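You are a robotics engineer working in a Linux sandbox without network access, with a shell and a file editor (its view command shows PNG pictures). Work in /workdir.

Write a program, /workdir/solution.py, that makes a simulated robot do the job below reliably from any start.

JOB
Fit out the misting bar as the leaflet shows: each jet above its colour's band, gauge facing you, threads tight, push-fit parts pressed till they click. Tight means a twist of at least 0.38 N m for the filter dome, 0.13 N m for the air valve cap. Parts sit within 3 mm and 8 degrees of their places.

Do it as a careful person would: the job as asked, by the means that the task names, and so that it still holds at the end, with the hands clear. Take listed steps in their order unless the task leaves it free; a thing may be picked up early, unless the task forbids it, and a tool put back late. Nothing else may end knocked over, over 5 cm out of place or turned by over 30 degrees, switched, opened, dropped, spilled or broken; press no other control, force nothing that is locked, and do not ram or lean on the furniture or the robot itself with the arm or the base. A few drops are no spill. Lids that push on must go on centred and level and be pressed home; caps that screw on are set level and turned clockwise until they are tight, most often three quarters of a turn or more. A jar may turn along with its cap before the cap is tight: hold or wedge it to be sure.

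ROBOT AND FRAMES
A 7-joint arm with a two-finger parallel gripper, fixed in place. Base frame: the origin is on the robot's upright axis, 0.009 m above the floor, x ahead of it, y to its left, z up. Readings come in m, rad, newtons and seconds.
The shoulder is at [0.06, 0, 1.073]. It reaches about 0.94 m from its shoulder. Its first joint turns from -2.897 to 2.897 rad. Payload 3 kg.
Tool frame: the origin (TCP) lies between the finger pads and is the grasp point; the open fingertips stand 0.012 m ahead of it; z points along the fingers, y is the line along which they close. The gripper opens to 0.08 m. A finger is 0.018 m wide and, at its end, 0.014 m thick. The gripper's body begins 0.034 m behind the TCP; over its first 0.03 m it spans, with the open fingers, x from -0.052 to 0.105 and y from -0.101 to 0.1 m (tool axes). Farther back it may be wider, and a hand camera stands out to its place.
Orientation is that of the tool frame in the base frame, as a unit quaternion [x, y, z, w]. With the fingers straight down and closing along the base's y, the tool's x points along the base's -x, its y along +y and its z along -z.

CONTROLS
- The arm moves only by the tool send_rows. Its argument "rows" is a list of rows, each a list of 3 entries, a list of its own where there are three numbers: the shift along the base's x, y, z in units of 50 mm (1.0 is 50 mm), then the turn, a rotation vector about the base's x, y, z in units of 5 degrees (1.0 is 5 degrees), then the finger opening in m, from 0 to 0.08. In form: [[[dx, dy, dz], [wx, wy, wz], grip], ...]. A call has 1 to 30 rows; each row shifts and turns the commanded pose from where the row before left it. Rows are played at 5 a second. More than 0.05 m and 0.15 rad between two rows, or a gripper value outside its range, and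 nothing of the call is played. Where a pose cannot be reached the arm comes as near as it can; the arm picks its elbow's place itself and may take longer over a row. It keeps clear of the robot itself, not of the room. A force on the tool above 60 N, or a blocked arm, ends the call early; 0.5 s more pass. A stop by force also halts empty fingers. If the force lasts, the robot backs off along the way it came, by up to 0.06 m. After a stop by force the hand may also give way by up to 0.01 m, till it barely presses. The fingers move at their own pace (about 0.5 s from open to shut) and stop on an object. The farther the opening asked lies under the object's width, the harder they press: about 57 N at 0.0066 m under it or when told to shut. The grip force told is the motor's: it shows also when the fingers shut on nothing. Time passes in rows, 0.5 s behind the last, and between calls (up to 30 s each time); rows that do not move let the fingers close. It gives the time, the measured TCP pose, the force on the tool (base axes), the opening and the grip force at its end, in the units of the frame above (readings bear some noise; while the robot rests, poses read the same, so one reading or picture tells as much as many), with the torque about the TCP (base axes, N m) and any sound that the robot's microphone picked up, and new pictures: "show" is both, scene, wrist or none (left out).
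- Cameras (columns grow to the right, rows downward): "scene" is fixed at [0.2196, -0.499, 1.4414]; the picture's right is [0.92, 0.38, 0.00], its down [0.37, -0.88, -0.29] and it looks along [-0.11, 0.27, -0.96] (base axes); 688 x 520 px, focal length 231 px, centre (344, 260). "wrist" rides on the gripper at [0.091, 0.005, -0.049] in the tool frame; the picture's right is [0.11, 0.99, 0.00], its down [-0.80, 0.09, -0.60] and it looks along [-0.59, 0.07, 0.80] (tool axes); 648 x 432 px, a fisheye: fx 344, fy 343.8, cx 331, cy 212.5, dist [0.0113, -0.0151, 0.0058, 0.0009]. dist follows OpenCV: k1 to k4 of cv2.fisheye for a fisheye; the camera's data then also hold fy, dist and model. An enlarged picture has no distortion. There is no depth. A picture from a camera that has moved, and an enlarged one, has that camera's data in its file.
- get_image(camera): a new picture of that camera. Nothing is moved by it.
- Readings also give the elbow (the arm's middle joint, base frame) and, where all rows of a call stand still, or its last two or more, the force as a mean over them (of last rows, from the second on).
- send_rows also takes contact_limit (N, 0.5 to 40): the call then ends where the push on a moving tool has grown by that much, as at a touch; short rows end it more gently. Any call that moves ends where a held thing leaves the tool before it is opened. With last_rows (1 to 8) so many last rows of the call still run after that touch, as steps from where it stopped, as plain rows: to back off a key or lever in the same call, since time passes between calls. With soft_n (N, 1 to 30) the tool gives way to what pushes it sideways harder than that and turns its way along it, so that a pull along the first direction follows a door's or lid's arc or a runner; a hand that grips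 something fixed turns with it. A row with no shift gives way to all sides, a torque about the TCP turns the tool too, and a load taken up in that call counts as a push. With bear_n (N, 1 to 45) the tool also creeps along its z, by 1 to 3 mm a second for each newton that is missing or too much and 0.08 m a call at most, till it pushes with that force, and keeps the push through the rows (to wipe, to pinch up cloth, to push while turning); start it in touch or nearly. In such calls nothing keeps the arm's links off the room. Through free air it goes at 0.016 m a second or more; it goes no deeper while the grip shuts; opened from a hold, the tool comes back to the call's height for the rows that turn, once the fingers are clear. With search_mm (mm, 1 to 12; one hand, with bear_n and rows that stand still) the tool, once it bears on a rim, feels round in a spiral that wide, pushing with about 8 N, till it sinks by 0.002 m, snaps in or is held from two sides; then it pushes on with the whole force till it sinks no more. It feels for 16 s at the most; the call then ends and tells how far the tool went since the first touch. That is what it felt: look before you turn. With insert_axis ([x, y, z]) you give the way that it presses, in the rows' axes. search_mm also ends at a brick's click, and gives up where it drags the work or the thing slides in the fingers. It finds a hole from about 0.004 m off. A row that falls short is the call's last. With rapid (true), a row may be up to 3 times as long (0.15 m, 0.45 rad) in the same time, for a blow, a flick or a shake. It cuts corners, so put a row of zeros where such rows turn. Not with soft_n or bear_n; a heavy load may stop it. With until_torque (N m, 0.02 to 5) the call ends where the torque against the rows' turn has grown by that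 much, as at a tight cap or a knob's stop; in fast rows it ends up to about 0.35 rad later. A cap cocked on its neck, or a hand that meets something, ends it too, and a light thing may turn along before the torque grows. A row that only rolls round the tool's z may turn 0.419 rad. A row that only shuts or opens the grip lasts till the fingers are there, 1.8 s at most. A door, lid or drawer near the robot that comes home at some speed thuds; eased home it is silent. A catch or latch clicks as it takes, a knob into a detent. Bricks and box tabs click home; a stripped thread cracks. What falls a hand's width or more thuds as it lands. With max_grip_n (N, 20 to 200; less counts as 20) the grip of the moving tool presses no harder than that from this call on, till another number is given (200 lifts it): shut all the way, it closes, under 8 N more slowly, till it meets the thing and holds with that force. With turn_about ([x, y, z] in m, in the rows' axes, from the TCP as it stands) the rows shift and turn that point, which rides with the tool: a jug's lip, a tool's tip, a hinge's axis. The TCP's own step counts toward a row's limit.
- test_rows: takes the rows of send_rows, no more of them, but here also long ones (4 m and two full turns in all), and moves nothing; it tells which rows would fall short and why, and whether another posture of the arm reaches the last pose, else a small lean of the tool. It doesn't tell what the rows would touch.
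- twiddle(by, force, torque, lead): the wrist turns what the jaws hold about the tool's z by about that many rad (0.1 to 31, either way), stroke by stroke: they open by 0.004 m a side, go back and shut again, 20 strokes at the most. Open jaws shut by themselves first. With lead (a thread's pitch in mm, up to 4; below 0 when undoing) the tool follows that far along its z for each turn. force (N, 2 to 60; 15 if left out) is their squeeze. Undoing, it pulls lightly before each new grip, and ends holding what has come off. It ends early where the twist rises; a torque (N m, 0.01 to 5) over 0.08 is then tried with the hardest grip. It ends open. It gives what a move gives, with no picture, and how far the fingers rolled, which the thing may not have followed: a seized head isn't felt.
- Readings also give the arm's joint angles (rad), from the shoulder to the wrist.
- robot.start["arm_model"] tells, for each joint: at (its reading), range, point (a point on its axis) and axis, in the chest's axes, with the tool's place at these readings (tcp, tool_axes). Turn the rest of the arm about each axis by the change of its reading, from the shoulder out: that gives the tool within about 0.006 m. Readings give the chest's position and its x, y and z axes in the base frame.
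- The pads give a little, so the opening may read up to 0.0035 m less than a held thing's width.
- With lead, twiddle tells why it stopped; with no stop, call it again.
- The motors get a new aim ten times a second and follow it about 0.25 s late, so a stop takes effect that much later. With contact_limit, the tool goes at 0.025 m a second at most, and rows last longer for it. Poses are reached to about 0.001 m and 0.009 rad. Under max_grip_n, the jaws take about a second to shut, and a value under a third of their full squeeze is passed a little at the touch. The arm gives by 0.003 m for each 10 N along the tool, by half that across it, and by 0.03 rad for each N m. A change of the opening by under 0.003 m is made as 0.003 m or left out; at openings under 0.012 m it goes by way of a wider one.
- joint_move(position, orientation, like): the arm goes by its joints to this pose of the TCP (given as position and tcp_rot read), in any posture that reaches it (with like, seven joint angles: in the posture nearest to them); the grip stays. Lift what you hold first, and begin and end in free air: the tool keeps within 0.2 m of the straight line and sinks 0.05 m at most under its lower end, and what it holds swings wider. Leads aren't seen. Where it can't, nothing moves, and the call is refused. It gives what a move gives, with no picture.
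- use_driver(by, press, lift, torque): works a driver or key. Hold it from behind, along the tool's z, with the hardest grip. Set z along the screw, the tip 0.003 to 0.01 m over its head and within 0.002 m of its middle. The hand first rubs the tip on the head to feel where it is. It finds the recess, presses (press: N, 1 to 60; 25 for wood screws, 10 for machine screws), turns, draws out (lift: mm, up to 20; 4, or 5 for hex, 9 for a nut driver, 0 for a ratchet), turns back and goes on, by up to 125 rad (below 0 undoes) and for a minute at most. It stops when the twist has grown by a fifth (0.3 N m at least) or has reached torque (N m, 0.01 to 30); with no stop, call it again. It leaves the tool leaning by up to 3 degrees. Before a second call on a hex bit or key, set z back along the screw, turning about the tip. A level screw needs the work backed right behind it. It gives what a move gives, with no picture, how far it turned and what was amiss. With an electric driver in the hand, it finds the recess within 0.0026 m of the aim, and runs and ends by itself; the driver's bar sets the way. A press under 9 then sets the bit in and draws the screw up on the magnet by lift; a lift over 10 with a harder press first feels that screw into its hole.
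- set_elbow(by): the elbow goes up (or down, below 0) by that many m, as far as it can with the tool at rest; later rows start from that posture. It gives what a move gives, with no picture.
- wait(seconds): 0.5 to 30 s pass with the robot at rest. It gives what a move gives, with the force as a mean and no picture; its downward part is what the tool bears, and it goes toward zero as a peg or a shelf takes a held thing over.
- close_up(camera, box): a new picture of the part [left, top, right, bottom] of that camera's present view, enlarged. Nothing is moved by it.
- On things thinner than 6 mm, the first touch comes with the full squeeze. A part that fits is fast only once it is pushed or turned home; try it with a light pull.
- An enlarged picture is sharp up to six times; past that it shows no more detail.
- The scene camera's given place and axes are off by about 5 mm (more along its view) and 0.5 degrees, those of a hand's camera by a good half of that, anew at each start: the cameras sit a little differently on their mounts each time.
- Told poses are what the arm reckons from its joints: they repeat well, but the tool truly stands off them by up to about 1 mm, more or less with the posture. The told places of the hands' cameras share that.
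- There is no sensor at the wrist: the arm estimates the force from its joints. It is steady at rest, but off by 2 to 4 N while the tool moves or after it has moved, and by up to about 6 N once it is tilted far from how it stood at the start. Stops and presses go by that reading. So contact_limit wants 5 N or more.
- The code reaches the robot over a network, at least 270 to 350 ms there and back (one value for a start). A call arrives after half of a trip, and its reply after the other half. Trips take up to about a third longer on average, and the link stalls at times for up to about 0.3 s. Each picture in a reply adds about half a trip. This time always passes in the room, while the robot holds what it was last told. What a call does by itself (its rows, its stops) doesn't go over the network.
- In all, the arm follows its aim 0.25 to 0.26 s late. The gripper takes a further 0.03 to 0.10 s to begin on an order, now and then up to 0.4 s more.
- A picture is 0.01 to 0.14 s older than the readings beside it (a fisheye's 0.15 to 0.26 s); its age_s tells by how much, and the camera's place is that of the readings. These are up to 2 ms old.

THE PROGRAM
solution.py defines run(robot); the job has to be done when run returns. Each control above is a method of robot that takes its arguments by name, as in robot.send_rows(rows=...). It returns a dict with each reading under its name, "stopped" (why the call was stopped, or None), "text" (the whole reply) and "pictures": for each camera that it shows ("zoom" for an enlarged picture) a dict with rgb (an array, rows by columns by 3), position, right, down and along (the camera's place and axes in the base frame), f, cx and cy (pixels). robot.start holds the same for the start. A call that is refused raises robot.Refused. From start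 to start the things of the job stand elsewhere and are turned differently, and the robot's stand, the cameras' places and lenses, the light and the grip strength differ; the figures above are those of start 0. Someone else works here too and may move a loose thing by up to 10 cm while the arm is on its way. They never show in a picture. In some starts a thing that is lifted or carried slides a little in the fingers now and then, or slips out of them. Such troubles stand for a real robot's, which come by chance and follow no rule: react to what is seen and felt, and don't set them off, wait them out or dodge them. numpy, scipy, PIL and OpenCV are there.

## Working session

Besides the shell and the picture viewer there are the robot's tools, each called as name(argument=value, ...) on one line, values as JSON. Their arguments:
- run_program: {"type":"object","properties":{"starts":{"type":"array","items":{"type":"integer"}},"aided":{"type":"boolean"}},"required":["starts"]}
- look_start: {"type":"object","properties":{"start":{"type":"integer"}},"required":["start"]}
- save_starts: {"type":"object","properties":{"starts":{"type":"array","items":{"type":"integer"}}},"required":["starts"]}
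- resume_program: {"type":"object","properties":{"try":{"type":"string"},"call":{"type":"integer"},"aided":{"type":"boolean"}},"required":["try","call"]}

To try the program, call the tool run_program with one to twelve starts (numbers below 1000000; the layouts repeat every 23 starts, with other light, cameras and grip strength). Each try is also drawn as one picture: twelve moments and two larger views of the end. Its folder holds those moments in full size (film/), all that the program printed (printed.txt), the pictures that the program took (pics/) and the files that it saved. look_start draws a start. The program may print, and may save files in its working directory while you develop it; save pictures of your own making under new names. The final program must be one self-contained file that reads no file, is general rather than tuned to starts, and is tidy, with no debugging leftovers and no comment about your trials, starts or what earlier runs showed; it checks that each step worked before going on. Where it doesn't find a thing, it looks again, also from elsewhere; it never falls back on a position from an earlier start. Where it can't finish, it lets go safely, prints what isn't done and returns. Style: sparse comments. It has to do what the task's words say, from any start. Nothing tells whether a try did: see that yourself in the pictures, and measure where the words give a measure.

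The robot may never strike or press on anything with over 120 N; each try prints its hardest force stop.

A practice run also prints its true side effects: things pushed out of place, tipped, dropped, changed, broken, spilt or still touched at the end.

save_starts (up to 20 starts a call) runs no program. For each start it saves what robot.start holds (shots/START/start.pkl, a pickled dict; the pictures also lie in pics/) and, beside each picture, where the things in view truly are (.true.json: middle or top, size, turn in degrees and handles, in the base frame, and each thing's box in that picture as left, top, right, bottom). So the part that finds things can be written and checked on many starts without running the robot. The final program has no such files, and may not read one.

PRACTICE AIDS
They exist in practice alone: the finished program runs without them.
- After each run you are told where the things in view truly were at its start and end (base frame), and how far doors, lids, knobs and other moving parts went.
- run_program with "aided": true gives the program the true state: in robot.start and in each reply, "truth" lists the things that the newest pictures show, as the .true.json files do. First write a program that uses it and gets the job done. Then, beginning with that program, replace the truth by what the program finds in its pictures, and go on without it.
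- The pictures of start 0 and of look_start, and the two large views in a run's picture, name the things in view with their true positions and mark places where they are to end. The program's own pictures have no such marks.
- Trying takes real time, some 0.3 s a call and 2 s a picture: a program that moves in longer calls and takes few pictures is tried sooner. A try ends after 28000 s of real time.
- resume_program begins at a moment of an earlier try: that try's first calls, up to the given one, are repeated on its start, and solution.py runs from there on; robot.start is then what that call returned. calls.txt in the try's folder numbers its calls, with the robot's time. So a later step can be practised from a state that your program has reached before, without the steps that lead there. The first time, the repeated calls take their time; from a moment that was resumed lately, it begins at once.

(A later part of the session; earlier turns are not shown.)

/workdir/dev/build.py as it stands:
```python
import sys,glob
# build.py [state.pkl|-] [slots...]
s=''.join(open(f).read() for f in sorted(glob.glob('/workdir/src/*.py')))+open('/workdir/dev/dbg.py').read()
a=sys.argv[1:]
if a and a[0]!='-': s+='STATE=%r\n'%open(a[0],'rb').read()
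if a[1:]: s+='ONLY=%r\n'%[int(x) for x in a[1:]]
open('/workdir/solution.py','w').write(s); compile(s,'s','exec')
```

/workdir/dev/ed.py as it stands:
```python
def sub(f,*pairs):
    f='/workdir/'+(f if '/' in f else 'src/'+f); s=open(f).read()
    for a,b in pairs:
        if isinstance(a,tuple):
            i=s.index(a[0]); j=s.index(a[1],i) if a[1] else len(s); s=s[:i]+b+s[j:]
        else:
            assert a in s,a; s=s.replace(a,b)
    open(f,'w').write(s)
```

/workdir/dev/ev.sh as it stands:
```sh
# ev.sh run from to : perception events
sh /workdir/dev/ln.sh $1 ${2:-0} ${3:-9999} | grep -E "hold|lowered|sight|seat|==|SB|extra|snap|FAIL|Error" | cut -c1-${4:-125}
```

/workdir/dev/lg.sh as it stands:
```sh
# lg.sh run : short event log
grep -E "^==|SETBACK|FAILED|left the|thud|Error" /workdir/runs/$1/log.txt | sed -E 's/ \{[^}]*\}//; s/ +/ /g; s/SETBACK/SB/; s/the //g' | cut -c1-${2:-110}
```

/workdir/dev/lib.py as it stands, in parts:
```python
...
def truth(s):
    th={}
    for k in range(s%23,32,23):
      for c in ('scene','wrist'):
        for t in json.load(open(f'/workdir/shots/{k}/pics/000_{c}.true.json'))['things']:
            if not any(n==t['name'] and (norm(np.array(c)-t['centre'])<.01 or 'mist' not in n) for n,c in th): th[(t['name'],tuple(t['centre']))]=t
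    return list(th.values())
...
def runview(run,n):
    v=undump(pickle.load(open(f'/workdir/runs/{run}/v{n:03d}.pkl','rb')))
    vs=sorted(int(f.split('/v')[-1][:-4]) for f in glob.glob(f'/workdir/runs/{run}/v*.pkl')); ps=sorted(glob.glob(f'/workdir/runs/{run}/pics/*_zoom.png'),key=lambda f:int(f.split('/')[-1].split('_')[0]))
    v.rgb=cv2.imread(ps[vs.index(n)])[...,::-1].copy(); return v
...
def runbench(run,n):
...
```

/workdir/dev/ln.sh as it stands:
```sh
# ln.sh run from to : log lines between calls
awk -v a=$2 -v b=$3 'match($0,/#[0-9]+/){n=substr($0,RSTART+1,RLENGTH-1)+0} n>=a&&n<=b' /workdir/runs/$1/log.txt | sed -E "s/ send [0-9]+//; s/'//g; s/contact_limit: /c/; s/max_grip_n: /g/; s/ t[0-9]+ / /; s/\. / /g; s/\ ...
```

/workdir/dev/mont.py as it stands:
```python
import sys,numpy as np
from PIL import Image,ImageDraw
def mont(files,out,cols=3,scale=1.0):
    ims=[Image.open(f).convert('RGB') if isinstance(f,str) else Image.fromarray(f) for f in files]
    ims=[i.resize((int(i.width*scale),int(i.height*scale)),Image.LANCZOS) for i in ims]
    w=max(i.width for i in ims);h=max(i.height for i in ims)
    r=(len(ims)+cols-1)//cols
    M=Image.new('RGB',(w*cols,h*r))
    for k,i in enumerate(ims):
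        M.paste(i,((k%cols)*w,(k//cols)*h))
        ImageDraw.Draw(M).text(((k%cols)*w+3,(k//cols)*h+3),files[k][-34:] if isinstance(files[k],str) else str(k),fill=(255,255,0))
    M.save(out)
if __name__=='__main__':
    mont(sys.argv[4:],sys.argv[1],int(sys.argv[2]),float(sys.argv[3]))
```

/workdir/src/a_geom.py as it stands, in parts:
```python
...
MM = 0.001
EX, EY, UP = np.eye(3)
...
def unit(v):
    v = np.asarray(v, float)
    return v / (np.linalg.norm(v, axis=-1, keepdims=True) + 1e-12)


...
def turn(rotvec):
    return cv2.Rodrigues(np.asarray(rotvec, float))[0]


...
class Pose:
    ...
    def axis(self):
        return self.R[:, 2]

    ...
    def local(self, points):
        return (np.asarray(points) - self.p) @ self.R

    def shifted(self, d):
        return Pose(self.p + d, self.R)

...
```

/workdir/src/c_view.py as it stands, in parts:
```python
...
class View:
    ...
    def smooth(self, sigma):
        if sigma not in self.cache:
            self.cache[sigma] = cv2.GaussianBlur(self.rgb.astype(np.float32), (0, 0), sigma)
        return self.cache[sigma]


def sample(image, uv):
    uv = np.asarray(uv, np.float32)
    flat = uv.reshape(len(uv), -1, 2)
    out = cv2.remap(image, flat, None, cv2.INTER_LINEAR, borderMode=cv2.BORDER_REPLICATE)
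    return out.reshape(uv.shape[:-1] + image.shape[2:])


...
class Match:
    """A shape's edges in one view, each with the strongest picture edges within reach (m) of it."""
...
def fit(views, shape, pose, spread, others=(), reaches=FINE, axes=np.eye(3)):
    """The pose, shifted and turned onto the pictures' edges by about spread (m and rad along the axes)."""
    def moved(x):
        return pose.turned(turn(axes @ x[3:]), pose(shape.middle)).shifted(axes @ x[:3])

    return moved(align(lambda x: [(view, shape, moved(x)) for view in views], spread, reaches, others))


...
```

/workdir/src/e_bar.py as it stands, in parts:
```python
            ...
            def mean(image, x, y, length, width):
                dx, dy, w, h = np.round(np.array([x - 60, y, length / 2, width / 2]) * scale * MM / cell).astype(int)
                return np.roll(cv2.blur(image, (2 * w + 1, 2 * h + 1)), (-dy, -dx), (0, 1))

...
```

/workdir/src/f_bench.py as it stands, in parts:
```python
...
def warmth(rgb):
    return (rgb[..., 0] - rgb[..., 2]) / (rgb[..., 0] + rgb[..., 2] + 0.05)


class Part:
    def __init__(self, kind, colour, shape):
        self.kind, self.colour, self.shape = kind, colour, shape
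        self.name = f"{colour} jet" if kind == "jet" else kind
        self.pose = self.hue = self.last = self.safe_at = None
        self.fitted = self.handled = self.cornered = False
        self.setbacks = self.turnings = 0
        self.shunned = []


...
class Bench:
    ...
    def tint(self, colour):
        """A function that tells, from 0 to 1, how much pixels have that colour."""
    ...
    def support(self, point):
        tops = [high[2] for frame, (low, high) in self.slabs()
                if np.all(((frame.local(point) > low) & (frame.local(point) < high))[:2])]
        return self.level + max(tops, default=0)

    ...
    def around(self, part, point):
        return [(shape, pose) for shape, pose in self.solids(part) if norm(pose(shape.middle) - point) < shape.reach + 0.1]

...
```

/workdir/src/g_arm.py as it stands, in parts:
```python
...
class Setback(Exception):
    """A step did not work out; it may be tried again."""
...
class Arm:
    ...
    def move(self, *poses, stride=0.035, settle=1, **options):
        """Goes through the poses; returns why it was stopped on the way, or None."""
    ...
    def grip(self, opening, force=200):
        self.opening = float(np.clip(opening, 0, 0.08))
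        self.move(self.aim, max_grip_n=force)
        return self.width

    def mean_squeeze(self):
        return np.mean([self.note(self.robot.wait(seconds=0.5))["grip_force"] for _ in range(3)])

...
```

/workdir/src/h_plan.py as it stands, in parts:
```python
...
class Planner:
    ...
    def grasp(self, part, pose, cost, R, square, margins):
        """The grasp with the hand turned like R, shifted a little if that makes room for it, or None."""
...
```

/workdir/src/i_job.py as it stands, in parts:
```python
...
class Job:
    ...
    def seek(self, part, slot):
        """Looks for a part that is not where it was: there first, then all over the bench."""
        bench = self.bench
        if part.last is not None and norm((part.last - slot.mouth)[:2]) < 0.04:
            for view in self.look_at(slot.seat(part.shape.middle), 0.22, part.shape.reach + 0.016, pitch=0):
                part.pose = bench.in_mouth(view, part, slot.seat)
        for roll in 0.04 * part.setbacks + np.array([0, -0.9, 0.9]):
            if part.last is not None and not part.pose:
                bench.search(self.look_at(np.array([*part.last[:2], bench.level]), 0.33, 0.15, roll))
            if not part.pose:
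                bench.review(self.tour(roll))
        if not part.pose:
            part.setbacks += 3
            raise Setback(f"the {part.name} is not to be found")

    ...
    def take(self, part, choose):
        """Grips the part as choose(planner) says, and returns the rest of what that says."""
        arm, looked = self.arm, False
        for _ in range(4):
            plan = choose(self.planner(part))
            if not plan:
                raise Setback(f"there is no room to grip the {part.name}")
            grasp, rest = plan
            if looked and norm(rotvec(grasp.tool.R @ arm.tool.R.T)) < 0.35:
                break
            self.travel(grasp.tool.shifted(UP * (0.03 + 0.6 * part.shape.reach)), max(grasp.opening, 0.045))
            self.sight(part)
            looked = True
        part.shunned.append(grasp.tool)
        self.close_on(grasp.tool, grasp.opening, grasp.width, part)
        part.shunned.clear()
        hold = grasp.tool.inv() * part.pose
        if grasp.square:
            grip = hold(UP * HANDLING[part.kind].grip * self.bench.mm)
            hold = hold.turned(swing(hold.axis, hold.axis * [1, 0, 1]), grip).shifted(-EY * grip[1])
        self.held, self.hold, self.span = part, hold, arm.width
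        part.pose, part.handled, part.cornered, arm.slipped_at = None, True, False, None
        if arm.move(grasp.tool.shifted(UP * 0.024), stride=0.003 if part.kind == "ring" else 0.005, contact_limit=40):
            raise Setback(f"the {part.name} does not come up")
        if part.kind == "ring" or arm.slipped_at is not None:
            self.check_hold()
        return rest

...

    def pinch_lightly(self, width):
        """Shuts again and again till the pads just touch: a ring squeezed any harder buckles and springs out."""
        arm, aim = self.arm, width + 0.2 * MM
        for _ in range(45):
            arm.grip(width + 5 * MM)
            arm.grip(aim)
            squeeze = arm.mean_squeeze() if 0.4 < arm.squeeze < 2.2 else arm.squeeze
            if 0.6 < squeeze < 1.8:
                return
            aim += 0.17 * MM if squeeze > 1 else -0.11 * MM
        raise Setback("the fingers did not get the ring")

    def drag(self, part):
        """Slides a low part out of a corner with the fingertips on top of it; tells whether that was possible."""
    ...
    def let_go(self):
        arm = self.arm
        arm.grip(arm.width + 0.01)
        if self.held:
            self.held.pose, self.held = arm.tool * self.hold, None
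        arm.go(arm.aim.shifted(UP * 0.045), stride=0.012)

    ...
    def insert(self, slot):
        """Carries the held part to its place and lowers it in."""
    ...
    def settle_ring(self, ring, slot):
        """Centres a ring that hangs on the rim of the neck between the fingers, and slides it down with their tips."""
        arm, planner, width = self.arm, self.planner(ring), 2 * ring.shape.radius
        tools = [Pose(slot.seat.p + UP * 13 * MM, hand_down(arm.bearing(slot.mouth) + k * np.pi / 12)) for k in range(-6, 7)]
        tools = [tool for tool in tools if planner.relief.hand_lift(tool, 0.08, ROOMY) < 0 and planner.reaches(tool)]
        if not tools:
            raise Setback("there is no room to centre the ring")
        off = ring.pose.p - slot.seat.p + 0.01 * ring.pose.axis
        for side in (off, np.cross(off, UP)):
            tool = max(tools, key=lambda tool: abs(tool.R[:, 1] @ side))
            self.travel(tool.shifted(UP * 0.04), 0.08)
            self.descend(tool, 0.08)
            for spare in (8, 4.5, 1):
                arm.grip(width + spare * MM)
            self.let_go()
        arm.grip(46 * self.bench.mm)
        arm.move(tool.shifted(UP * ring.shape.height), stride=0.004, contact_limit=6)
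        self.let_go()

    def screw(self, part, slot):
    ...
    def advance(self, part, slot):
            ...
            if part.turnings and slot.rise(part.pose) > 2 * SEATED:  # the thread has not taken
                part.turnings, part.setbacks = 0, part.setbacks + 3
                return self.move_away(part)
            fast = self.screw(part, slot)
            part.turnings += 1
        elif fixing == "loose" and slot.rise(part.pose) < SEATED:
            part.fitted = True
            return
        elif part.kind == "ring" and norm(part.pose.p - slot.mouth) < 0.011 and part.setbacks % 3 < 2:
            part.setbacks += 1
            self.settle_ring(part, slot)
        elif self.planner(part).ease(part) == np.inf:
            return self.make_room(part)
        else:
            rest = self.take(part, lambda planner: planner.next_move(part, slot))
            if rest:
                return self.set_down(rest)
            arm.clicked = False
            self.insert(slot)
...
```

resume_program(try="044_start53", call=89)

```text
start 53: the program ran to its end; ended at 415 s after 141 calls; force stops 0; side effects: the hand isn't clear of mb seal; picture: runs/045_start53/film.png
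truly, at the start (base frame, m): seal ring middle [-0.002, 0.679, 0.76], turned -57.0 degrees; valve float middle [0.233, 0.578, 0.751], turned -162.0 degrees; mesh cartridge middle [0.057, 0.758, 0.763], turned 35.0 degrees; filter dome middle [0.206, 0.485, 0.758], turned 119.0 degrees; air valve cap middle [0.514, 0.323, 0.745], turned 36.0 degrees; small pressure gauge middle [0.24, 0.661, 0.748], turned -33.0 degrees; mist riser middle [0.365, 0.556, 0.777], turned 63.0 degrees; mist riser middle [0.414, 0.523, 0.777], turned -44.0 degrees; mist riser middle [0.464, 0.489, 0.777], turned -176.0 degrees; mist riser middle [0.514, 0.456, 0.777], turned 96.0 degrees; blue jet middle [0.4, 0.368, 0.741], turned 83.0 degrees; orange jet middle [0.439, 0.383, 0.741], turned 123.0 degrees; green jet middle [0.542, 0.51, 0.749], turned -102.0 degrees; red jet middle [0.444, 0.569, 0.749], turned 115.0 degrees; mist spreader middle [0.607, 0.425, 0.742], turned 85.0 degrees; mist spreader middle [0.292, 0.405, 0.742], turned -153.0 degrees
truly, at the end (base frame, m): seal ring middle [-0.002, 0.679, 0.76], turned -57.0 degrees; valve float middle [0.521, 0.56, 0.803], turned 168.0 degrees; mesh cartridge middle [0.057, 0.758, 0.763], turned 35.0 degrees; filter dome middle [0.206, 0.485, 0.758], turned 119.0 degrees; air valve cap middle [0.514, 0.323, 0.745], turned 36.0 degrees; small pressure gauge middle [0.24, 0.661, 0.748], turned -33.0 degrees; mist riser middle [0.365, 0.556, 0.777], turned 63.0 degrees; mist riser middle [0.414, 0.523, 0.777], turned -44.0 degrees; mist riser middle [0.464, 0.489, 0.777], turned -176.0 degrees; mist riser middle [0.514, 0.456, 0.777], turned 96.0 degrees; blue jet middle [0.4, 0.368, 0.741], turned 83.0 degrees; orange jet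 middle [0.439, 0.383, 0.741], turned 123.0 degrees; green jet middle [0.542, 0.51, 0.749], turned -102.0 degrees; red jet middle [0.563, 0.378, 0.741], turned -132.0 degrees; mist spreader middle [0.607, 0.425, 0.742], turned 85.0 degrees; mist spreader middle [0.292, 0.405, 0.742], turned -153.0 degrees
A 65.0: 65.00 59.80 | A 65.2: 65.00 59.80 | A 65.4: 65.90 59.80 | A 65.6: 65.90 59.80 | A 65.8: 65.90 59.80 | A 66.0: 65.90 59.80 | A 66.2: 65.90 59.80 | A 66.4: 66.90 59.80 | A 66.6: 66.90 59.80 | A 66.8: 66.90 59.80 | A 67.0: 66.90 59.80 | A 67.2: 66.90 59.80 | A 67.4: 67.80 59.80 | A 67.6: 67.80 59.80 | 
B 60.0: 65.00 59.80 | B 59.8: 65.00 59.80 | B 59.6: 65.00 59.80 | B 59.4: 65.00 58.90 | B 59.2: 65.00 58.90 | B 59.0: 65.00 58.90 | B 58.8: 65.00 58.90 | B 58.6: 65.00 58.90 | B 58.4: 65.00 58.90 | B 58.2: 65.00 57.90 | B 58.0: 65.00 57.90 | B 57.8: 65.00 57.90 | B 57.6: 65.00 57.90 | B 57.4: 65.00 57.90 | 
C 60.0: 65.00 59.80 | C 59.8: 65.00 59.80 | C 59.6: 65.00 59.80 | C 59.4: 65.00 58.90 | C 59.2: 63.80 58.90 | C 59.0: 63.80 58.90 | C 58.8: 63.80 58.90 | C 58.6: 63.80 58.90 | C 58.4: 62.90 58.90 | C 58.2: 62.90 57.90 | C 58.0: 62.90 57.90 | C 57.8: 62.90 57.90 | C 57.6: 62.90 57.90 | C 57.4: 62.90 57.90 | 
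D 60.0: 65.00 59.80 | D 59.8: 65.00 59.80 | D 59.6: 65.00 59.80 | D 59.4: 65.00 59.80 | D 59.2: 65.00 59.80 | D 59.0: 65.00 59.80 | D 58.8: 65.00 59.80 | D 58.6: 65.00 59.00 | D 58.4: 65.00 60.00 | D 58.2: 65.00 60.00 | D 58.0: 65.00 57.00 | D 57.8: 65.00 57.00 | D 57.6: 65.00 57.00 | D 57.4: 65.00 57.00 | 
E 60.0: 63.00 60.00 | E 59.8: 63.00 60.00 | E 59.6: 63.00 60.00 | E 59.4: 63.00 59.00 | E 59.2: 62.10 59.00 | E 59.0: 62.10 59.00 | E 58.8: 62.10 59.00 | E 58.6: 62.10 59.00 | E 58.4: 62.10 57.90 | E 58.2: 61.00 57.90 | E 58.0: 61.00 57.90 | E 57.8: 61.00 57.90 | E 57.6: 61.00 57.90 | E 57.4: 61.00 57.00 |
```

```bash
cd /workdir; python - <<'E'
import sys; sys.path.insert(0,'/workdir/dev')
from ed import sub
sub('i_job.py',
(('    def pinch_lightly','        raise Setback("the fingers did not get the ring")'),
'''    def pinch_lightly(self, width):
        """A ring squeezed with more than a touch buckles and springs out. The jaws go by whole millimetres,
        so the hand turns between tries till it finds a diameter that suits them."""
        arm, tool, aim = self.arm, self.arm.aim, round(width / MM)
        for k in range(40):
            arm.grip(width + 5 * MM)
            arm.move(tool * Pose(R=turn(UP * 0.22 * np.sin(0.45 * (k // 2)))))
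            arm.grip(aim * MM)
            squeeze = arm.mean_squeeze() if 0.4 < arm.squeeze < 2.2 else arm.squeeze
            if 0.6 < squeeze < 1.8:
                return
            aim += 1 if squeeze > 1 else -1
'''),
("if arm.move(grasp.tool.shifted(UP * 0.024)","if arm.move(arm.aim.shifted(UP * 0.024)"),
("for side in (off, np.cross(off, UP)):","for side in (np.cross(off, UP), off):"),
("stride=0.004, contact_limit=6)\n        self.let_go()","stride=0.004, contact_limit=12)\n        self.let_go()"))
E
python dev/build.py runs/044_start53/s241.pkl 1
```

```text
(no output)
```

resume_program(try="044_start53", call=241)

```text
start 53: the program ran to its end; ended at 695 s after 92 calls; force stops 0; side effects: none; picture: runs/046_start53/film.png
truly, at the start (base frame, m): seal ring middle [-0.002, 0.679, 0.76], turned -57.0 degrees; valve float middle [0.233, 0.578, 0.751], turned -162.0 degrees; mesh cartridge middle [0.057, 0.758, 0.763], turned 35.0 degrees; filter dome middle [0.206, 0.485, 0.758], turned 119.0 degrees; air valve cap middle [0.514, 0.323, 0.745], turned 36.0 degrees; small pressure gauge middle [0.24, 0.661, 0.748], turned -33.0 degrees; mist riser middle [0.365, 0.556, 0.777], turned 63.0 degrees; mist riser middle [0.414, 0.523, 0.777], turned -44.0 degrees; mist riser middle [0.464, 0.489, 0.777], turned -176.0 degrees; mist riser middle [0.514, 0.456, 0.777], turned 96.0 degrees; blue jet middle [0.4, 0.368, 0.741], turned 83.0 degrees; orange jet middle [0.439, 0.383, 0.741], turned 123.0 degrees; green jet middle [0.542, 0.51, 0.749], turned -102.0 degrees; red jet middle [0.444, 0.569, 0.749], turned 115.0 degrees; mist spreader middle [0.607, 0.425, 0.742], turned 85.0 degrees; mist spreader middle [0.292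, 0.405, 0.742], turned -153.0 degrees
truly, at the end (base frame, m): seal ring middle [0.182, 0.762, 0.793], turned -86.0 degrees; valve float middle [0.521, 0.56, 0.803], turned 168.0 degrees; mesh cartridge middle [0.057, 0.758, 0.763], turned 35.0 degrees; filter dome middle [0.206, 0.485, 0.758], turned 119.0 degrees; air valve cap middle [0.514, 0.323, 0.745], turned 36.0 degrees; small pressure gauge middle [0.24, 0.661, 0.748], turned -33.0 degrees; mist riser middle [0.365, 0.556, 0.777], turned 63.0 degrees; mist riser middle [0.414, 0.523, 0.777], turned -44.0 degrees; mist riser middle [0.464, 0.489, 0.777], turned -176.0 degrees; mist riser middle [0.514, 0.456, 0.777], turned 96.0 degrees; blue jet middle [0.4, 0.368, 0.741], turned 83.0 degrees; orange jet middle [0.439, 0.383, 0.741], turned 123.0 degrees; green jet middle [0.542, 0.51, 0.749], turned -102.0 degrees; red jet middle [0.563, 0.378, 0.741], turned -132.0 degrees; mist spreader middle [0.607, 0.425, 0.742], turned 85.0 degrees; mist spreader middle [0.292, 0.405, 0.742], turned -153.0 degrees
the ring has slipped out of the fingers
```

```bash
cd /workdir; sh dev/ln.sh 046_start53 0 60 | cut -c1-110 | tail -32
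```

```text
 #30 [-135 -0.4 116.8] F [-1 -1 -0] w63.8 g0.0 
 #31 [-134.7 -0.4 112.3] F [-1 -0 -0] w79.8 g0.1 
 #32 [-134.5 -0.3 100.2] F [-1 1 -0] w79.8 g0.0 
 #33 {c9} [-134.8 -0.3 71.5] F [ 1 -1 0] w79.8 g0.1 
 #34 {g200} [-134.8 -0.2 71.7] F [ 1 -1 0] w60.8 g0.0 
 #35 {g200} [-134.8 -0.2 71.7] F [ 1 -1 0] w56.8 g0.0 
 #36 {g200} [-134.8 -0.2 71.7] F [ 1 -1 0] w53.8 g0.0 
 #37 {g200} [-134.8 -0.2 71.7] F [ 1 -1 0] w63.8 g0.0 
 #38 [-134.5 -0.2 116.4] F [-0 -0 -1] w63.8 g0.1 
 #39 {g200} [-134.5 -0.2 116.4] F [-0 -0 -1] w45.8 g0.2 
 #40 {c12} [-134.9 -0.1 85.5] F [-0 -1 0] w45.9 g0.3 TOUCH 
 #41 {g200} [-135.1 0.2 84.5] F [ 1 -1 1] w55.8 g0.1 
 #42 [-134.9 0.1 130.1] F [ 1 -1 -0] w55.8 g0.1 
 seat#43 ring 0.98 [-135.4 0.2 64.2] tilt 12.6 az 91 moved [-0.8 0.2 5.8]
== #43 slot 1 ring [-135.4 0.2 64.2] tilt 12.6 az 91
 #44 [-135.6 1.3 117.9] F [ 1 -0 -1] w69.0 g0.1 
 sight#45 ring 0.98 [-134.8 0.3 64.1] tilt 12.6 az 93 moved [ 0.6 0.1 -0.1]
 #46 [-135.2 0.4 106.1] F [ 0 -1 -1] w69.0 g0.1 
 #47 {c9} [-135.1 1 72.6] F [ 1 -1 -0] w69.0 g0.1 
 #48 {g200} [-135.2 0.9 72.7] F [-0 -0 1] w57.9 g0.0 
 #49 [-135.2 0.9 72.7] F [-0 -0 1] w57.9 g0.0 
 #50 {g200} [-135.2 0.9 72.7] F [-0 -0 1] w53.0 g0.1 
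 #51 {g200} [-135.3 0.9 72.7] F [-0 -0 1] w57.9 g0.0 
 #52 [-135.2 0.9 72.7] F [ 0 -0 1] w57.9 g0.0 
 #53 {g200} [-135.2 0.9 72.7] F [-0 -0 1] w51.8 g0.5 
 #54 wait 0 {seconds: 0.5} [-135.2 0.9 72.7] F [-0 -0 1] w51.8 g0.3 
 #55 wait 0 {seconds: 0.5} [-135.2 0.9 72.7] F [ 0 -0 1] w51.8 g0.2 
 #56 wait 0 {seconds: 0.5} [-135.3 0.9 72.7] F [-0 -0 1] w51.8 g0.6 
 #57 {g200} [-135.2 0.9 72.8] F [-0 -0 1] w57.9 g0.0 
 #58 [-134.9 1 72.6] F [-0 0 -0] w57.9 g0.1 
 #59 {g200} [-134.9 1.1 72.7] F [-0 0 -0] w52.5 g6.1 
 #60 {g200} [-134.9 1.1 72.8] F [-0 0 -0] w57.4 g0.0 
```

```bash
cd /workdir; sh dev/ln.sh 046_start53 17 23 | cut -c1-110;  sh dev/ln.sh 046_start53 60 99 | cut -c1-110; ls runs/046_start53/*.jpg; grep -n "^40 " -A3 runs/046_start53/calls.txt; python dev/mont.py /tmp/m.png 3 0.7 runs/046_start53/d043* runs/046_start53/d045* runs/044_start53/d445*
```

```text
 #17 [-134.7 -0.1 116 ] F [-0 -0 -0] w63.7 g0.1 
 #18 {g200} [-134.6 -0 116.1] F [-1 -0 -0] w45.8 g0.1 
 #19 {c12} [-134.4 0.5 85.7] F [ 1 -2 0] w45.8 g0.3 TOUCH 
 #20 {g200} [-134.4 0.5 85.6] F [ 0 -1 -1] w55.8 g0.0 
 #21 [-134.5 -0.3 129.9] F [-1 0 -1] w55.8 g0.1 
 seat#22 ring 0.98 [-135.3 0.1 64.3] tilt 12.7 az 95 moved [-0.7 0.1 5.9]
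== #22 slot 1 ring [-135.3 0.1 64.3] tilt 12.7 az 95
 #23 [-134.6 -0.1 111.7] F [-0 -1 -0] w79.8 g0.1 
 #60 {g200} [-134.9 1.1 72.8] F [-0 0 -0] w57.4 g0.0 
 #61 [-134.9 1.1 72.8] F [-0 0 -0] w57.4 g0.1 
 #62 {g200} [-134.9 1.1 72.7] F [-0 0 -0] w51.5 g36.7 stopped in row 2: held thing left tool 
 #63 {g200} [-134.9 1.1 72.8] F [-0 0 -0] w51.5 g37.0 
 #64 {g200} [-134.9 1.1 72.8] F [ 0 -2 0] w57.4 g0.1 
 #65 [-135.4 0.6 72.5] F [-0 -1 0] w57.4 g0.0 
 #66 {g200} [-135.2 0.7 72.7] F [ 0 -1 0] w52.8 g1.3 
 #67 wait 0 {seconds: 0.5} [-135.2 0.7 72.7] F [ 1 -1 0] w52.8 g1.3 
 #68 wait 0 {seconds: 0.5} [-135.2 0.7 72.7] F [ 1 -1 0] w52.8 g1.1 
 #69 wait 0 {seconds: 0.5} [-135.2 0.7 72.7] F [ 1 -1 0] w52.8 g1.6 
 #70 {c40} [-134.9 0.3 96.4] F [-0 -1 -1] w52.5 g0.0 
SB check_hold ring has slipped out of fingers
 hold#71 ring 0.00 d [0 0 0] rot [0 0 0] grip [-0.37 0 7.79]
 #72 [-134.9 0.3 96.3] F [-0 -1 -1] w52.5 g0.0 
 #73 {g200} [-134.9 0.3 96.3] F [-0 -1 -1] w52.5 g0.0 
 #74 {c20} [-134.4 0 128.5] F [-1 -1 -1] w52.5 g0.2 
 #75 [ 445.4 -146.8 334.9] F [ 0 -1 -1] w79.5 g0.1 
 #77 [ 194.3 -138.9 335.5] F [ 1 -0 0] w79.5 g0.1 
 #79 [ -60 -135.5 334.6] F [1 0 1] w79.5 g0.1 
 #81 [-268.2 -189.1 334.1] F [-0 0 -1] w79.5 g0.0 
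 #83 [-221 -77.6 308.9] F [ 0 -1 -0] w79.5 g0.1 
 #85 [-29.7 -32.5 329.1] F [ 0 -1 -0] w79.5 g0.0 
 #87 [190.1 -38.5 328.6] F [-1 -1 -1] w79.5 g0.0 
 #89 [408.1 -38.7 329 ] F [-1 -1 -1] w79.5 g0.0 
== #90 slot 1 ring None
 #91 [-117.2 -20.5 199.7] F [ 1 -0 -0] w79.5 g0.0 
FILLED ring
runs/046_start53/d022_see_ring.jpg
runs/046_start53/d043_see_ring.jpg
runs/046_start53/d045_see_ring.jpg
runs/046_start53/d071_hold_ring.jpg
40:40 105.5 s send_rows
41-41 107.2 s send_rows
42-42 109.3 s send_rows
43-43 109.6 s close_upTraceback (most recent call last):
  File "/workdir/dev/mont.py", line 14, in <module>
    mont(sys.argv[4:],sys.argv[1],int(sys.argv[2]),float(sys.argv[3]))
    ~~~~^^^^^^^^^^^^^^^^^^^^^^^^^^^^^^^^^^^^^^^^^^^^^^^^^^^^^^^^^^^^^^
  File "/workdir/dev/mont.py", line 4, in mont
    ims=[Image.open(f).convert('RGB') if isinstance(f,str) else Image.fromarray(f) for f in files]
         ~~~~~~~~~~^^^
    fp = builtins.open(filename, "rb")
FileNotFoundError: [Errno 2] No such file or directory: 'runs/044_start53/d445*'
```

View /tmp/m.png

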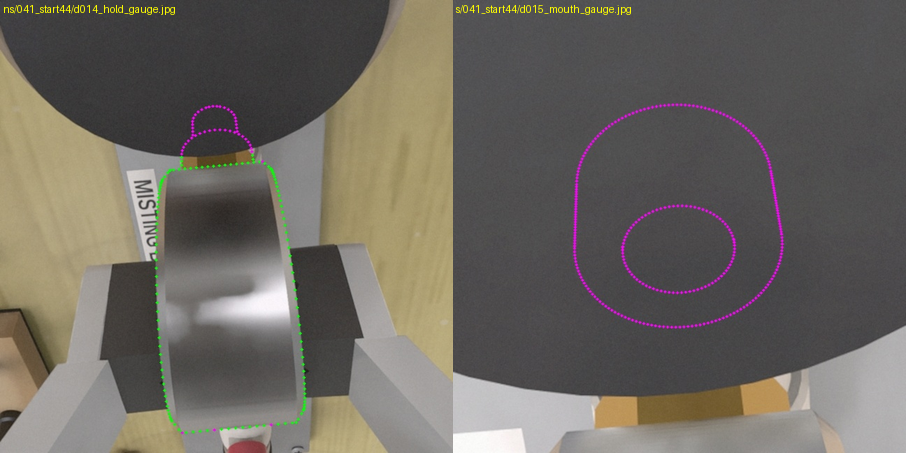

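```bash
cd /workdir; python - <<'E'
import sys; sys.path.insert(0,'/workdir/dev')
from ed import sub
sub('i_job.py',
("""                arm.grip(width + spare * MM)
            self.let_go()
""","""                arm.grip(width + spare * MM)
            if side is off and ring.pose.axis[2] < 0.99:  # it is wedged askew, so one pad eases its low side up
                inward = tool.shifted(-unit(ring.pose.axis * [1, 1, 0]) * 2.5 * MM)
                arm.move(inward, inward, inward.shifted(UP * 7 * MM), tool.shifted(UP * 7 * MM), stride=0.0025)
            self.let_go()
"""),
("stride=0.004, contact_limit=12)\n        self.let_go()","stride=0.004, contact_limit=6)\n        self.let_go()"))
E
python dev/build.py runs/044_start53/s241.pkl 1
```

```text
(no output)
```

resume_program(try="044_start53", call=241)

```text
start 53: the program ran to its end; ended at 607 s after 45 calls; force stops 0; side effects: none; picture: runs/047_start53/film.png
truly, at the start (base frame, m): seal ring middle [-0.002, 0.679, 0.76], turned -57.0 degrees; valve float middle [0.233, 0.578, 0.751], turned -162.0 degrees; mesh cartridge middle [0.057, 0.758, 0.763], turned 35.0 degrees; filter dome middle [0.206, 0.485, 0.758], turned 119.0 degrees; air valve cap middle [0.514, 0.323, 0.745], turned 36.0 degrees; small pressure gauge middle [0.24, 0.661, 0.748], turned -33.0 degrees; mist riser middle [0.365, 0.556, 0.777], turned 63.0 degrees; mist riser middle [0.414, 0.523, 0.777], turned -44.0 degrees; mist riser middle [0.464, 0.489, 0.777], turned -176.0 degrees; mist riser middle [0.514, 0.456, 0.777], turned 96.0 degrees; blue jet middle [0.4, 0.368, 0.741], turned 83.0 degrees; orange jet middle [0.439, 0.383, 0.741], turned 123.0 degrees; green jet middle [0.542,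 0.51, 0.749], turned -102.0 degrees; red jet middle [0.444, 0.569, 0.749], turned 115.0 degrees; mist spreader middle [0.607, 0.425, 0.742], turned 85.0 degrees; mist spreader middle [0.292, 0.405, 0.742], turned -153.0 degrees
truly, at the end (base frame, m): seal ring middle [0.182, 0.761, 0.793], turned -82.0 degrees; valve float middle [0.521, 0.56, 0.803], turned 168.0 degrees; mesh cartridge middle [0.057, 0.758, 0.763], turned 35.0 degrees; filter dome middle [0.206, 0.485, 0.758], turned 119.0 degrees; air valve cap middle [0.514, 0.323, 0.745], turned 36.0 degrees; small pressure gauge middle [0.24, 0.661, 0.748], turned -33.0 degrees; mist riser middle [0.365, 0.556, 0.777], turned 63.0 degrees; mist riser middle [0.414, 0.523, 0.777], turned -44.0 degrees; mist riser middle [0.464, 0.489, 0.777], turned -176.0 degrees; mist riser middle [0.514, 0.456, 0.777], turned 96.0 degrees; blue jet middle [0.4, 0.368, 0.741], turned 83.0 degrees; orange jet middle [0.439, 0.383, 0.741], turned 123.0 degrees; green jet middle [0.542, 0.51, 0.749], turned -102.0 degrees; red jet middle [0.563, 0.378, 0.741], turned -132.0 degrees; mist spreader middle [0.607, 0.425, 0.742], turned 85.0 degrees; mist spreader middle [0.292, 0.405, 0.742], turned -153.0 degrees
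```

```bash
cd /workdir; sh dev/ln.sh 047_start53 10 26 | cut -c1-110; sh dev/lg.sh 047_start53
```

```text
 #10 [-134.4 -0.2 110.5] F [-1 -0 1] w79.7 g0.0 
 #11 [-134.4 0.1 99 ] F [-0 1 -0] w79.7 g0.1 
 #12 {c9} [-134.2 0 71.6] F [-1 -0 -1] w79.7 g0.0 
 #13 {g200} [-134 0.1 71.7] F [-1 0 -1] w60.6 g0.0 
 #14 {g200} [-134 0.1 71.7] F [-1 -0 -1] w56.6 g0.1 
 #15 {g200} [-134 0.1 71.7] F [-1 0 -1] w53.8 g0.0 
 #16 [-134.5 -0.2 78.3] F [ 1 -2 -2] w53.8 g0.1 
 #17 {g200} [-134.5 -0.2 78.3] F [ 0 -2 -2] w63.7 g0.0 
 #18 [-134.4 -0.1 123.3] F [ 0 -1 0] w63.7 g0.0 
 #19 {g200} [-134.4 -0.1 123.2] F [ 0 -1 0] w45.8 g0.1 
 #20 {c6} [-134.5 0.4 85.5] F [-1 -1 1] w45.8 g0.1 TOUCH 
 #21 {g200} [-134.7 -0.2 85 ] F [-2 0 0] w55.7 g0.1 
 #22 [-134.4 0.1 129.7] F [ 0 1 -0] w55.7 g0.0 
 seat#23 ring 0.98 [-135.3 -0.1 64.1] tilt 12.2 az 83 moved [-0.7 -0.1 5.7]
== #23 slot 1 ring [-135.3 -0.1 64.1] tilt 12.2 az 83
 #24 [-134.3 0.3 111 ] F [-2 -1 -0] w79.7 g0.1 
 #25 [-134.3 -0.2 98.9] F [ 0 -0 1] w79.7 g0.1 
 #26 {c9} [-134.8 -0.5 71.3] F [ 1 1 -0] w79.7 g0.1 
== #1 slot 1 ring [-135. 0.1 64.1] tilt 13.2 az 102
== #23 slot 1 ring [-135.3 -0.1 64.1] tilt 12.2 az 83
```

```bash
cd /workdir; python - <<'E'
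import sys; sys.path.insert(0,'/workdir/dev')
from ed import sub
sub('i_job.py',
(("                inward = tool.shifted(","            self.let_go()"),"""                inward = tool.shifted(-unit(ring.pose.axis * [1, 1, 0]) * 3.5 * MM)
                for pose in (inward, inward.shifted(UP * 7 * MM), tool.shifted(UP * 7 * MM)):
                    arm.move(pose, stride=0.002)
"""))
E
python dev/build.py runs/044_start53/s241.pkl 1
```

```text
(no output)
```

resume_program(try="044_start53", call=241)

```text
start 53: the program ran to its end; ended at 565 s after 25 calls; force stops 0; side effects: none; picture: runs/048_start53/film.png
truly, at the start (base frame, m): seal ring middle [-0.002, 0.679, 0.76], turned -57.0 degrees; valve float middle [0.233, 0.578, 0.751], turned -162.0 degrees; mesh cartridge middle [0.057, 0.758, 0.763], turned 35.0 degrees; filter dome middle [0.206, 0.485, 0.758], turned 119.0 degrees; air valve cap middle [0.514, 0.323, 0.745], turned 36.0 degrees; small pressure gauge middle [0.24, 0.661, 0.748], turned -33.0 degrees; mist riser middle [0.365, 0.556, 0.777], turned 63.0 degrees; mist riser middle [0.414, 0.523, 0.777], turned -44.0 degrees; mist riser middle [0.464, 0.489, 0.777], turned -176.0 degrees; mist riser middle [0.514, 0.456, 0.777], turned 96.0 degrees; blue jet middle [0.4, 0.368, 0.741], turned 83.0 degrees; orange jet middle [0.439, 0.383, 0.741], turned 123.0 degrees; green jet middle [0.542, 0.51, 0.749], turned -102.0 degrees; red jet middle [0.444, 0.569, 0.749], turned 115.0 degrees; mist spreader middle [0.607, 0.425, 0.742], turned 85.0 degrees; mist spreader middle [0.292, 0.405, 0.742], turned -153.0 degrees
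truly, at the end (base frame, m): seal ring middle [0.182, 0.761, 0.793], turned -80.0 degrees; valve float middle [0.521, 0.56, 0.803], turned 168.0 degrees; mesh cartridge middle [0.057, 0.758, 0.763], turned 35.0 degrees; filter dome middle [0.206, 0.485, 0.758], turned 119.0 degrees; air valve cap middle [0.514, 0.323, 0.745], turned 36.0 degrees; small pressure gauge middle [0.24, 0.661, 0.748], turned -33.0 degrees; mist riser middle [0.365, 0.556, 0.777], turned 63.0 degrees; mist riser middle [0.414, 0.523, 0.777], turned -44.0 degrees; mist riser middle [0.464, 0.489, 0.777], turned -176.0 degrees; mist riser middle [0.514, 0.456, 0.777], turned 96.0 degrees; blue jet middle [0.4, 0.368, 0.741], turned 83.0 degrees; orange jet middle [0.439, 0.383, 0.741], turned 123.0 degrees; green jet middle [0.542, 0.51, 0.749], turned -102.0 degrees; red jet middle [0.563, 0.378, 0.741], turned -132.0 degrees; mist spreader middle [0.607, 0.425, 0.742], turned 85.0 degrees; mist spreader middle [0.292, 0.405, 0.742], turned -153.0 degrees
```

```bash
cd /workdir; sh dev/ln.sh 048_start53 12 26 | cut -c1-110; sh dev/lg.sh 048_start53
```

```text
 #12 {c9} [-134.4 0.5 70.5] F [-0 -0 1] w79.7 g0.0 
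 #13 {g200} [-134.5 0.4 70.6] F [-0 1 -0] w60.6 g0.2 
 #14 {g200} [-134.5 0.4 70.6] F [-0 1 -0] w56.6 g0.1 
 #15 {g200} [-134.5 0.4 70.6] F [-0 1 -0] w53.8 g0.1 
 #16 [-133.8 -1.4 70.4] F [-4 12 -2] w55.0 g4.9 
 #17 [-133.3 -3.2 77.5] F [-0 -0 -0] w53.8 g0.0 
 #18 [-134.9 0.1 77.6] F [ 1 -1 -1] w53.8 g0.0 
 #19 {g200} [-134.9 0.1 77.7] F [ 1 -1 -1] w63.7 g0.1 
 #20 [-134.6 -0.4 122.6] F [-0 -2 1] w63.7 g0.1 
 #21 {g200} [-134.6 -0.4 122.6] F [-0 -2 1] w45.8 g0.0 
 #22 {c6} [-134.5 0.3 85.3] F [ 1 -0 -1] w45.8 g0.3 TOUCH 
 #23 {g200} [-134.6 0.3 85.7] F [ 1 -1 -1] w55.7 g0.0 
 #24 [-134.1 0.4 130.2] F [-1 0 -1] w55.7 g0.0 
 seat#25 ring 0.99 [-134.6 -0 57.6] tilt 0.2 az -123 moved [ 0 0 -0.8]
FILLED ring
== #1 slot 1 ring [-135. 0.1 64.1] tilt 13.2 az 102
```

```bash
cd /workdir; python - <<'E'
import sys; sys.path.insert(0,'/workdir/dev')
from ed import sub
sub('f_bench.py',("self.setbacks = self.turnings = 0","self.setbacks = self.efforts = 0"))
sub('i_job.py',("turnings","efforts"),
("""and part.setbacks % 3 < 2:
            part.setbacks += 1
""","""and part.efforts < 4:
            part.efforts += 1
"""),
("                part.efforts, part.setbacks = 0, part.setbacks + 3\n","                part.setbacks += 3\n"),
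("part.pose, part.handled, part.cornered, arm.slipped_at = None, True, False, None","part.pose, part.handled, part.cornered, part.efforts, arm.slipped_at = None, True, False, 0, None"))
E
sh dev/ev.sh 044_start34 0 999 | grep -i "spreader" | cut -c1-130; cd dev; cat > t7.py <<'E'
from lib import *
import glob
run='044_start34'
for f in sorted(glob.glob(f'../runs/{run}/s*.pkl'))[:1]:
    B,A=runbench(run,int(f[-7:-4]))
    for p in B.parts:
        if p.kind=='spreader': print(f,p.pose and (B.bar.local(p.pose.p)*1e3).round(), p.pose and p.pose.axis)
for t in truth(11):
    if 'spreader' in t['name']: print((B.bar.local(t['centre'])*1e3).round())
E
python t7.py
```

```text
SB sight spreader is not where it was expected
 sight#36 spreader 0.00 [124 -36.3 6.4] tilt 0.7 az -91 moved [ 0 -1.2 -0.5]
SB sight spreader is not where it was expected
 sight#45 spreader 0.00 [124.2 -36.4 6.8] tilt 0.3 az 154 moved [-0.4 -0.5 -0.6]
== #446 slot 14 spreader [ 19.4 -186.3 0.1] tilt 0.5 az 158
 sight#448 spreader 0.88 [ 18.5 -186.9 -0.7] tilt 0.2 az 71 moved [-0.9 -0.6 -0.8]
 hold#454 spreader 0.95 d [-0.2 -0.22 -0.52] rot [ 0.17 -0.15 0 ] grip [-0.2 -0.22 1.98]
 seat#463 spreader 0.81 [ -0.3 -0 132.3] tilt 0.1 az 104 moved [-0.3 -0 0 ]
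== #463 slot 15 spreader [ 6.1 -85.2 0.1] tilt 0.4 az -169
 sight#465 spreader 0.86 [ 5.6 -85.5 -0.6] tilt 0.2 az 109 moved [-0.5 -0.3 -0.7]
 hold#471 spreader 0.72 d [-0.78 0.08 -0.32] rot [-0.26 -0.36 0.04] grip [-0.87 0.08 2.19]
 seat#480 spreader 0.83 [ 62.1 0 132.1] tilt 0.2 az 113 moved [-0.2 0 -0.2]
== #480 slot 16 spreader [174.7 -53.1 -0.3] tilt 0.4 az 122
 sight#482 spreader 0.54 [173.9 -53.4 -0.8] tilt 0.3 az 58 moved [-0.8 -0.3 -0.5]
 hold#488 spreader 0.99 d [-0.62 -0.07 -0.43] rot [ 0.33 -0.64 -0.15] grip [-0.68 -0.07 2.64]
 seat#497 spreader 0.90 [124.2 0 132.5] tilt 0.2 az 82 moved [-0.4 0 0.2]
== #497 slot 17 spreader None
SB advance spreader is not to be found
== #553 slot 17 spreader None
SB advance spreader is not to be found
== #607 slot 17 spreader None
SB advance spreader is not to be found
FAILED spreader
../runs/044_start34/s105.pkl [  19. -186.    0.] [-0.0022  0.0084  1.    ]
../runs/044_start34/s105.pkl [  6. -85.   0.] [-0.0052  0.0047  1.    ]
../runs/044_start34/s105.pkl [175. -53.  -0.] [0.0028 0.0072 1.    ]
../runs/044_start34/s105.pkl None None
[  19. -187.    8.]
[125. -37.  16.]
```

```bash
cd /workdir; python dev/mont.py /tmp/m.png 3 0.6 runs/044_start34/d036* runs/044_start34/d045* runs/044_start34/d482*; cd dev; cat > t7.py <<'E'
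from lib import *
run='044_start34'
B,A=runbench(run,105); part=[p for p in B.parts if p.kind=='spreader'][3]
print(B.white,B.wood,warmth(B.wood))
for n,p in ((36,[124,-36.3,6.4]),(45,[124.2,-36.4,6.8]),(482,[173.9,-53.4,-.8]),(448,[18.5,-186.9,-.7])):
    v=runview(run,n); pose=Pose(B.bar(np.array(p)*MM)); pose=fit([v],part.shape,pose,[MM]*3+[.02]*3)
    m=Match(v,part.shape,pose,MM,B.around(part,pose.p)[:8]); inside = sample(v.smooth(0.8), m.uv - max(1.2 * MM / m.pixel, 2) * m.n)
    print(n,m.share,m.support().mean(),np.median(inside/B.white,0),np.median(warmth(inside/B.white)),B.tint('grey')(inside).mean())
E
python t7.py
```

```text
[145.8287 136.9007 122.1364] [0.8941 0.7563 0.6591] 0.14654842
36 0.24115755627009647 0.9802145293876225 [0.5637 0.5785 0.6028] -0.035263304 0.969331
45 0.21864951768488747 0.983003458064262 [0.497  0.5114 0.532 ] -0.03251052 0.838627
482 0.6115942028985507 0.7891008305606635 [0.2953 0.2978 0.2949] 0.004685394 0.08543154
448 0.6561514195583596 0.8616844252112867 [0.4329 0.4475 0.4591] -0.026613459 0.3880092
```

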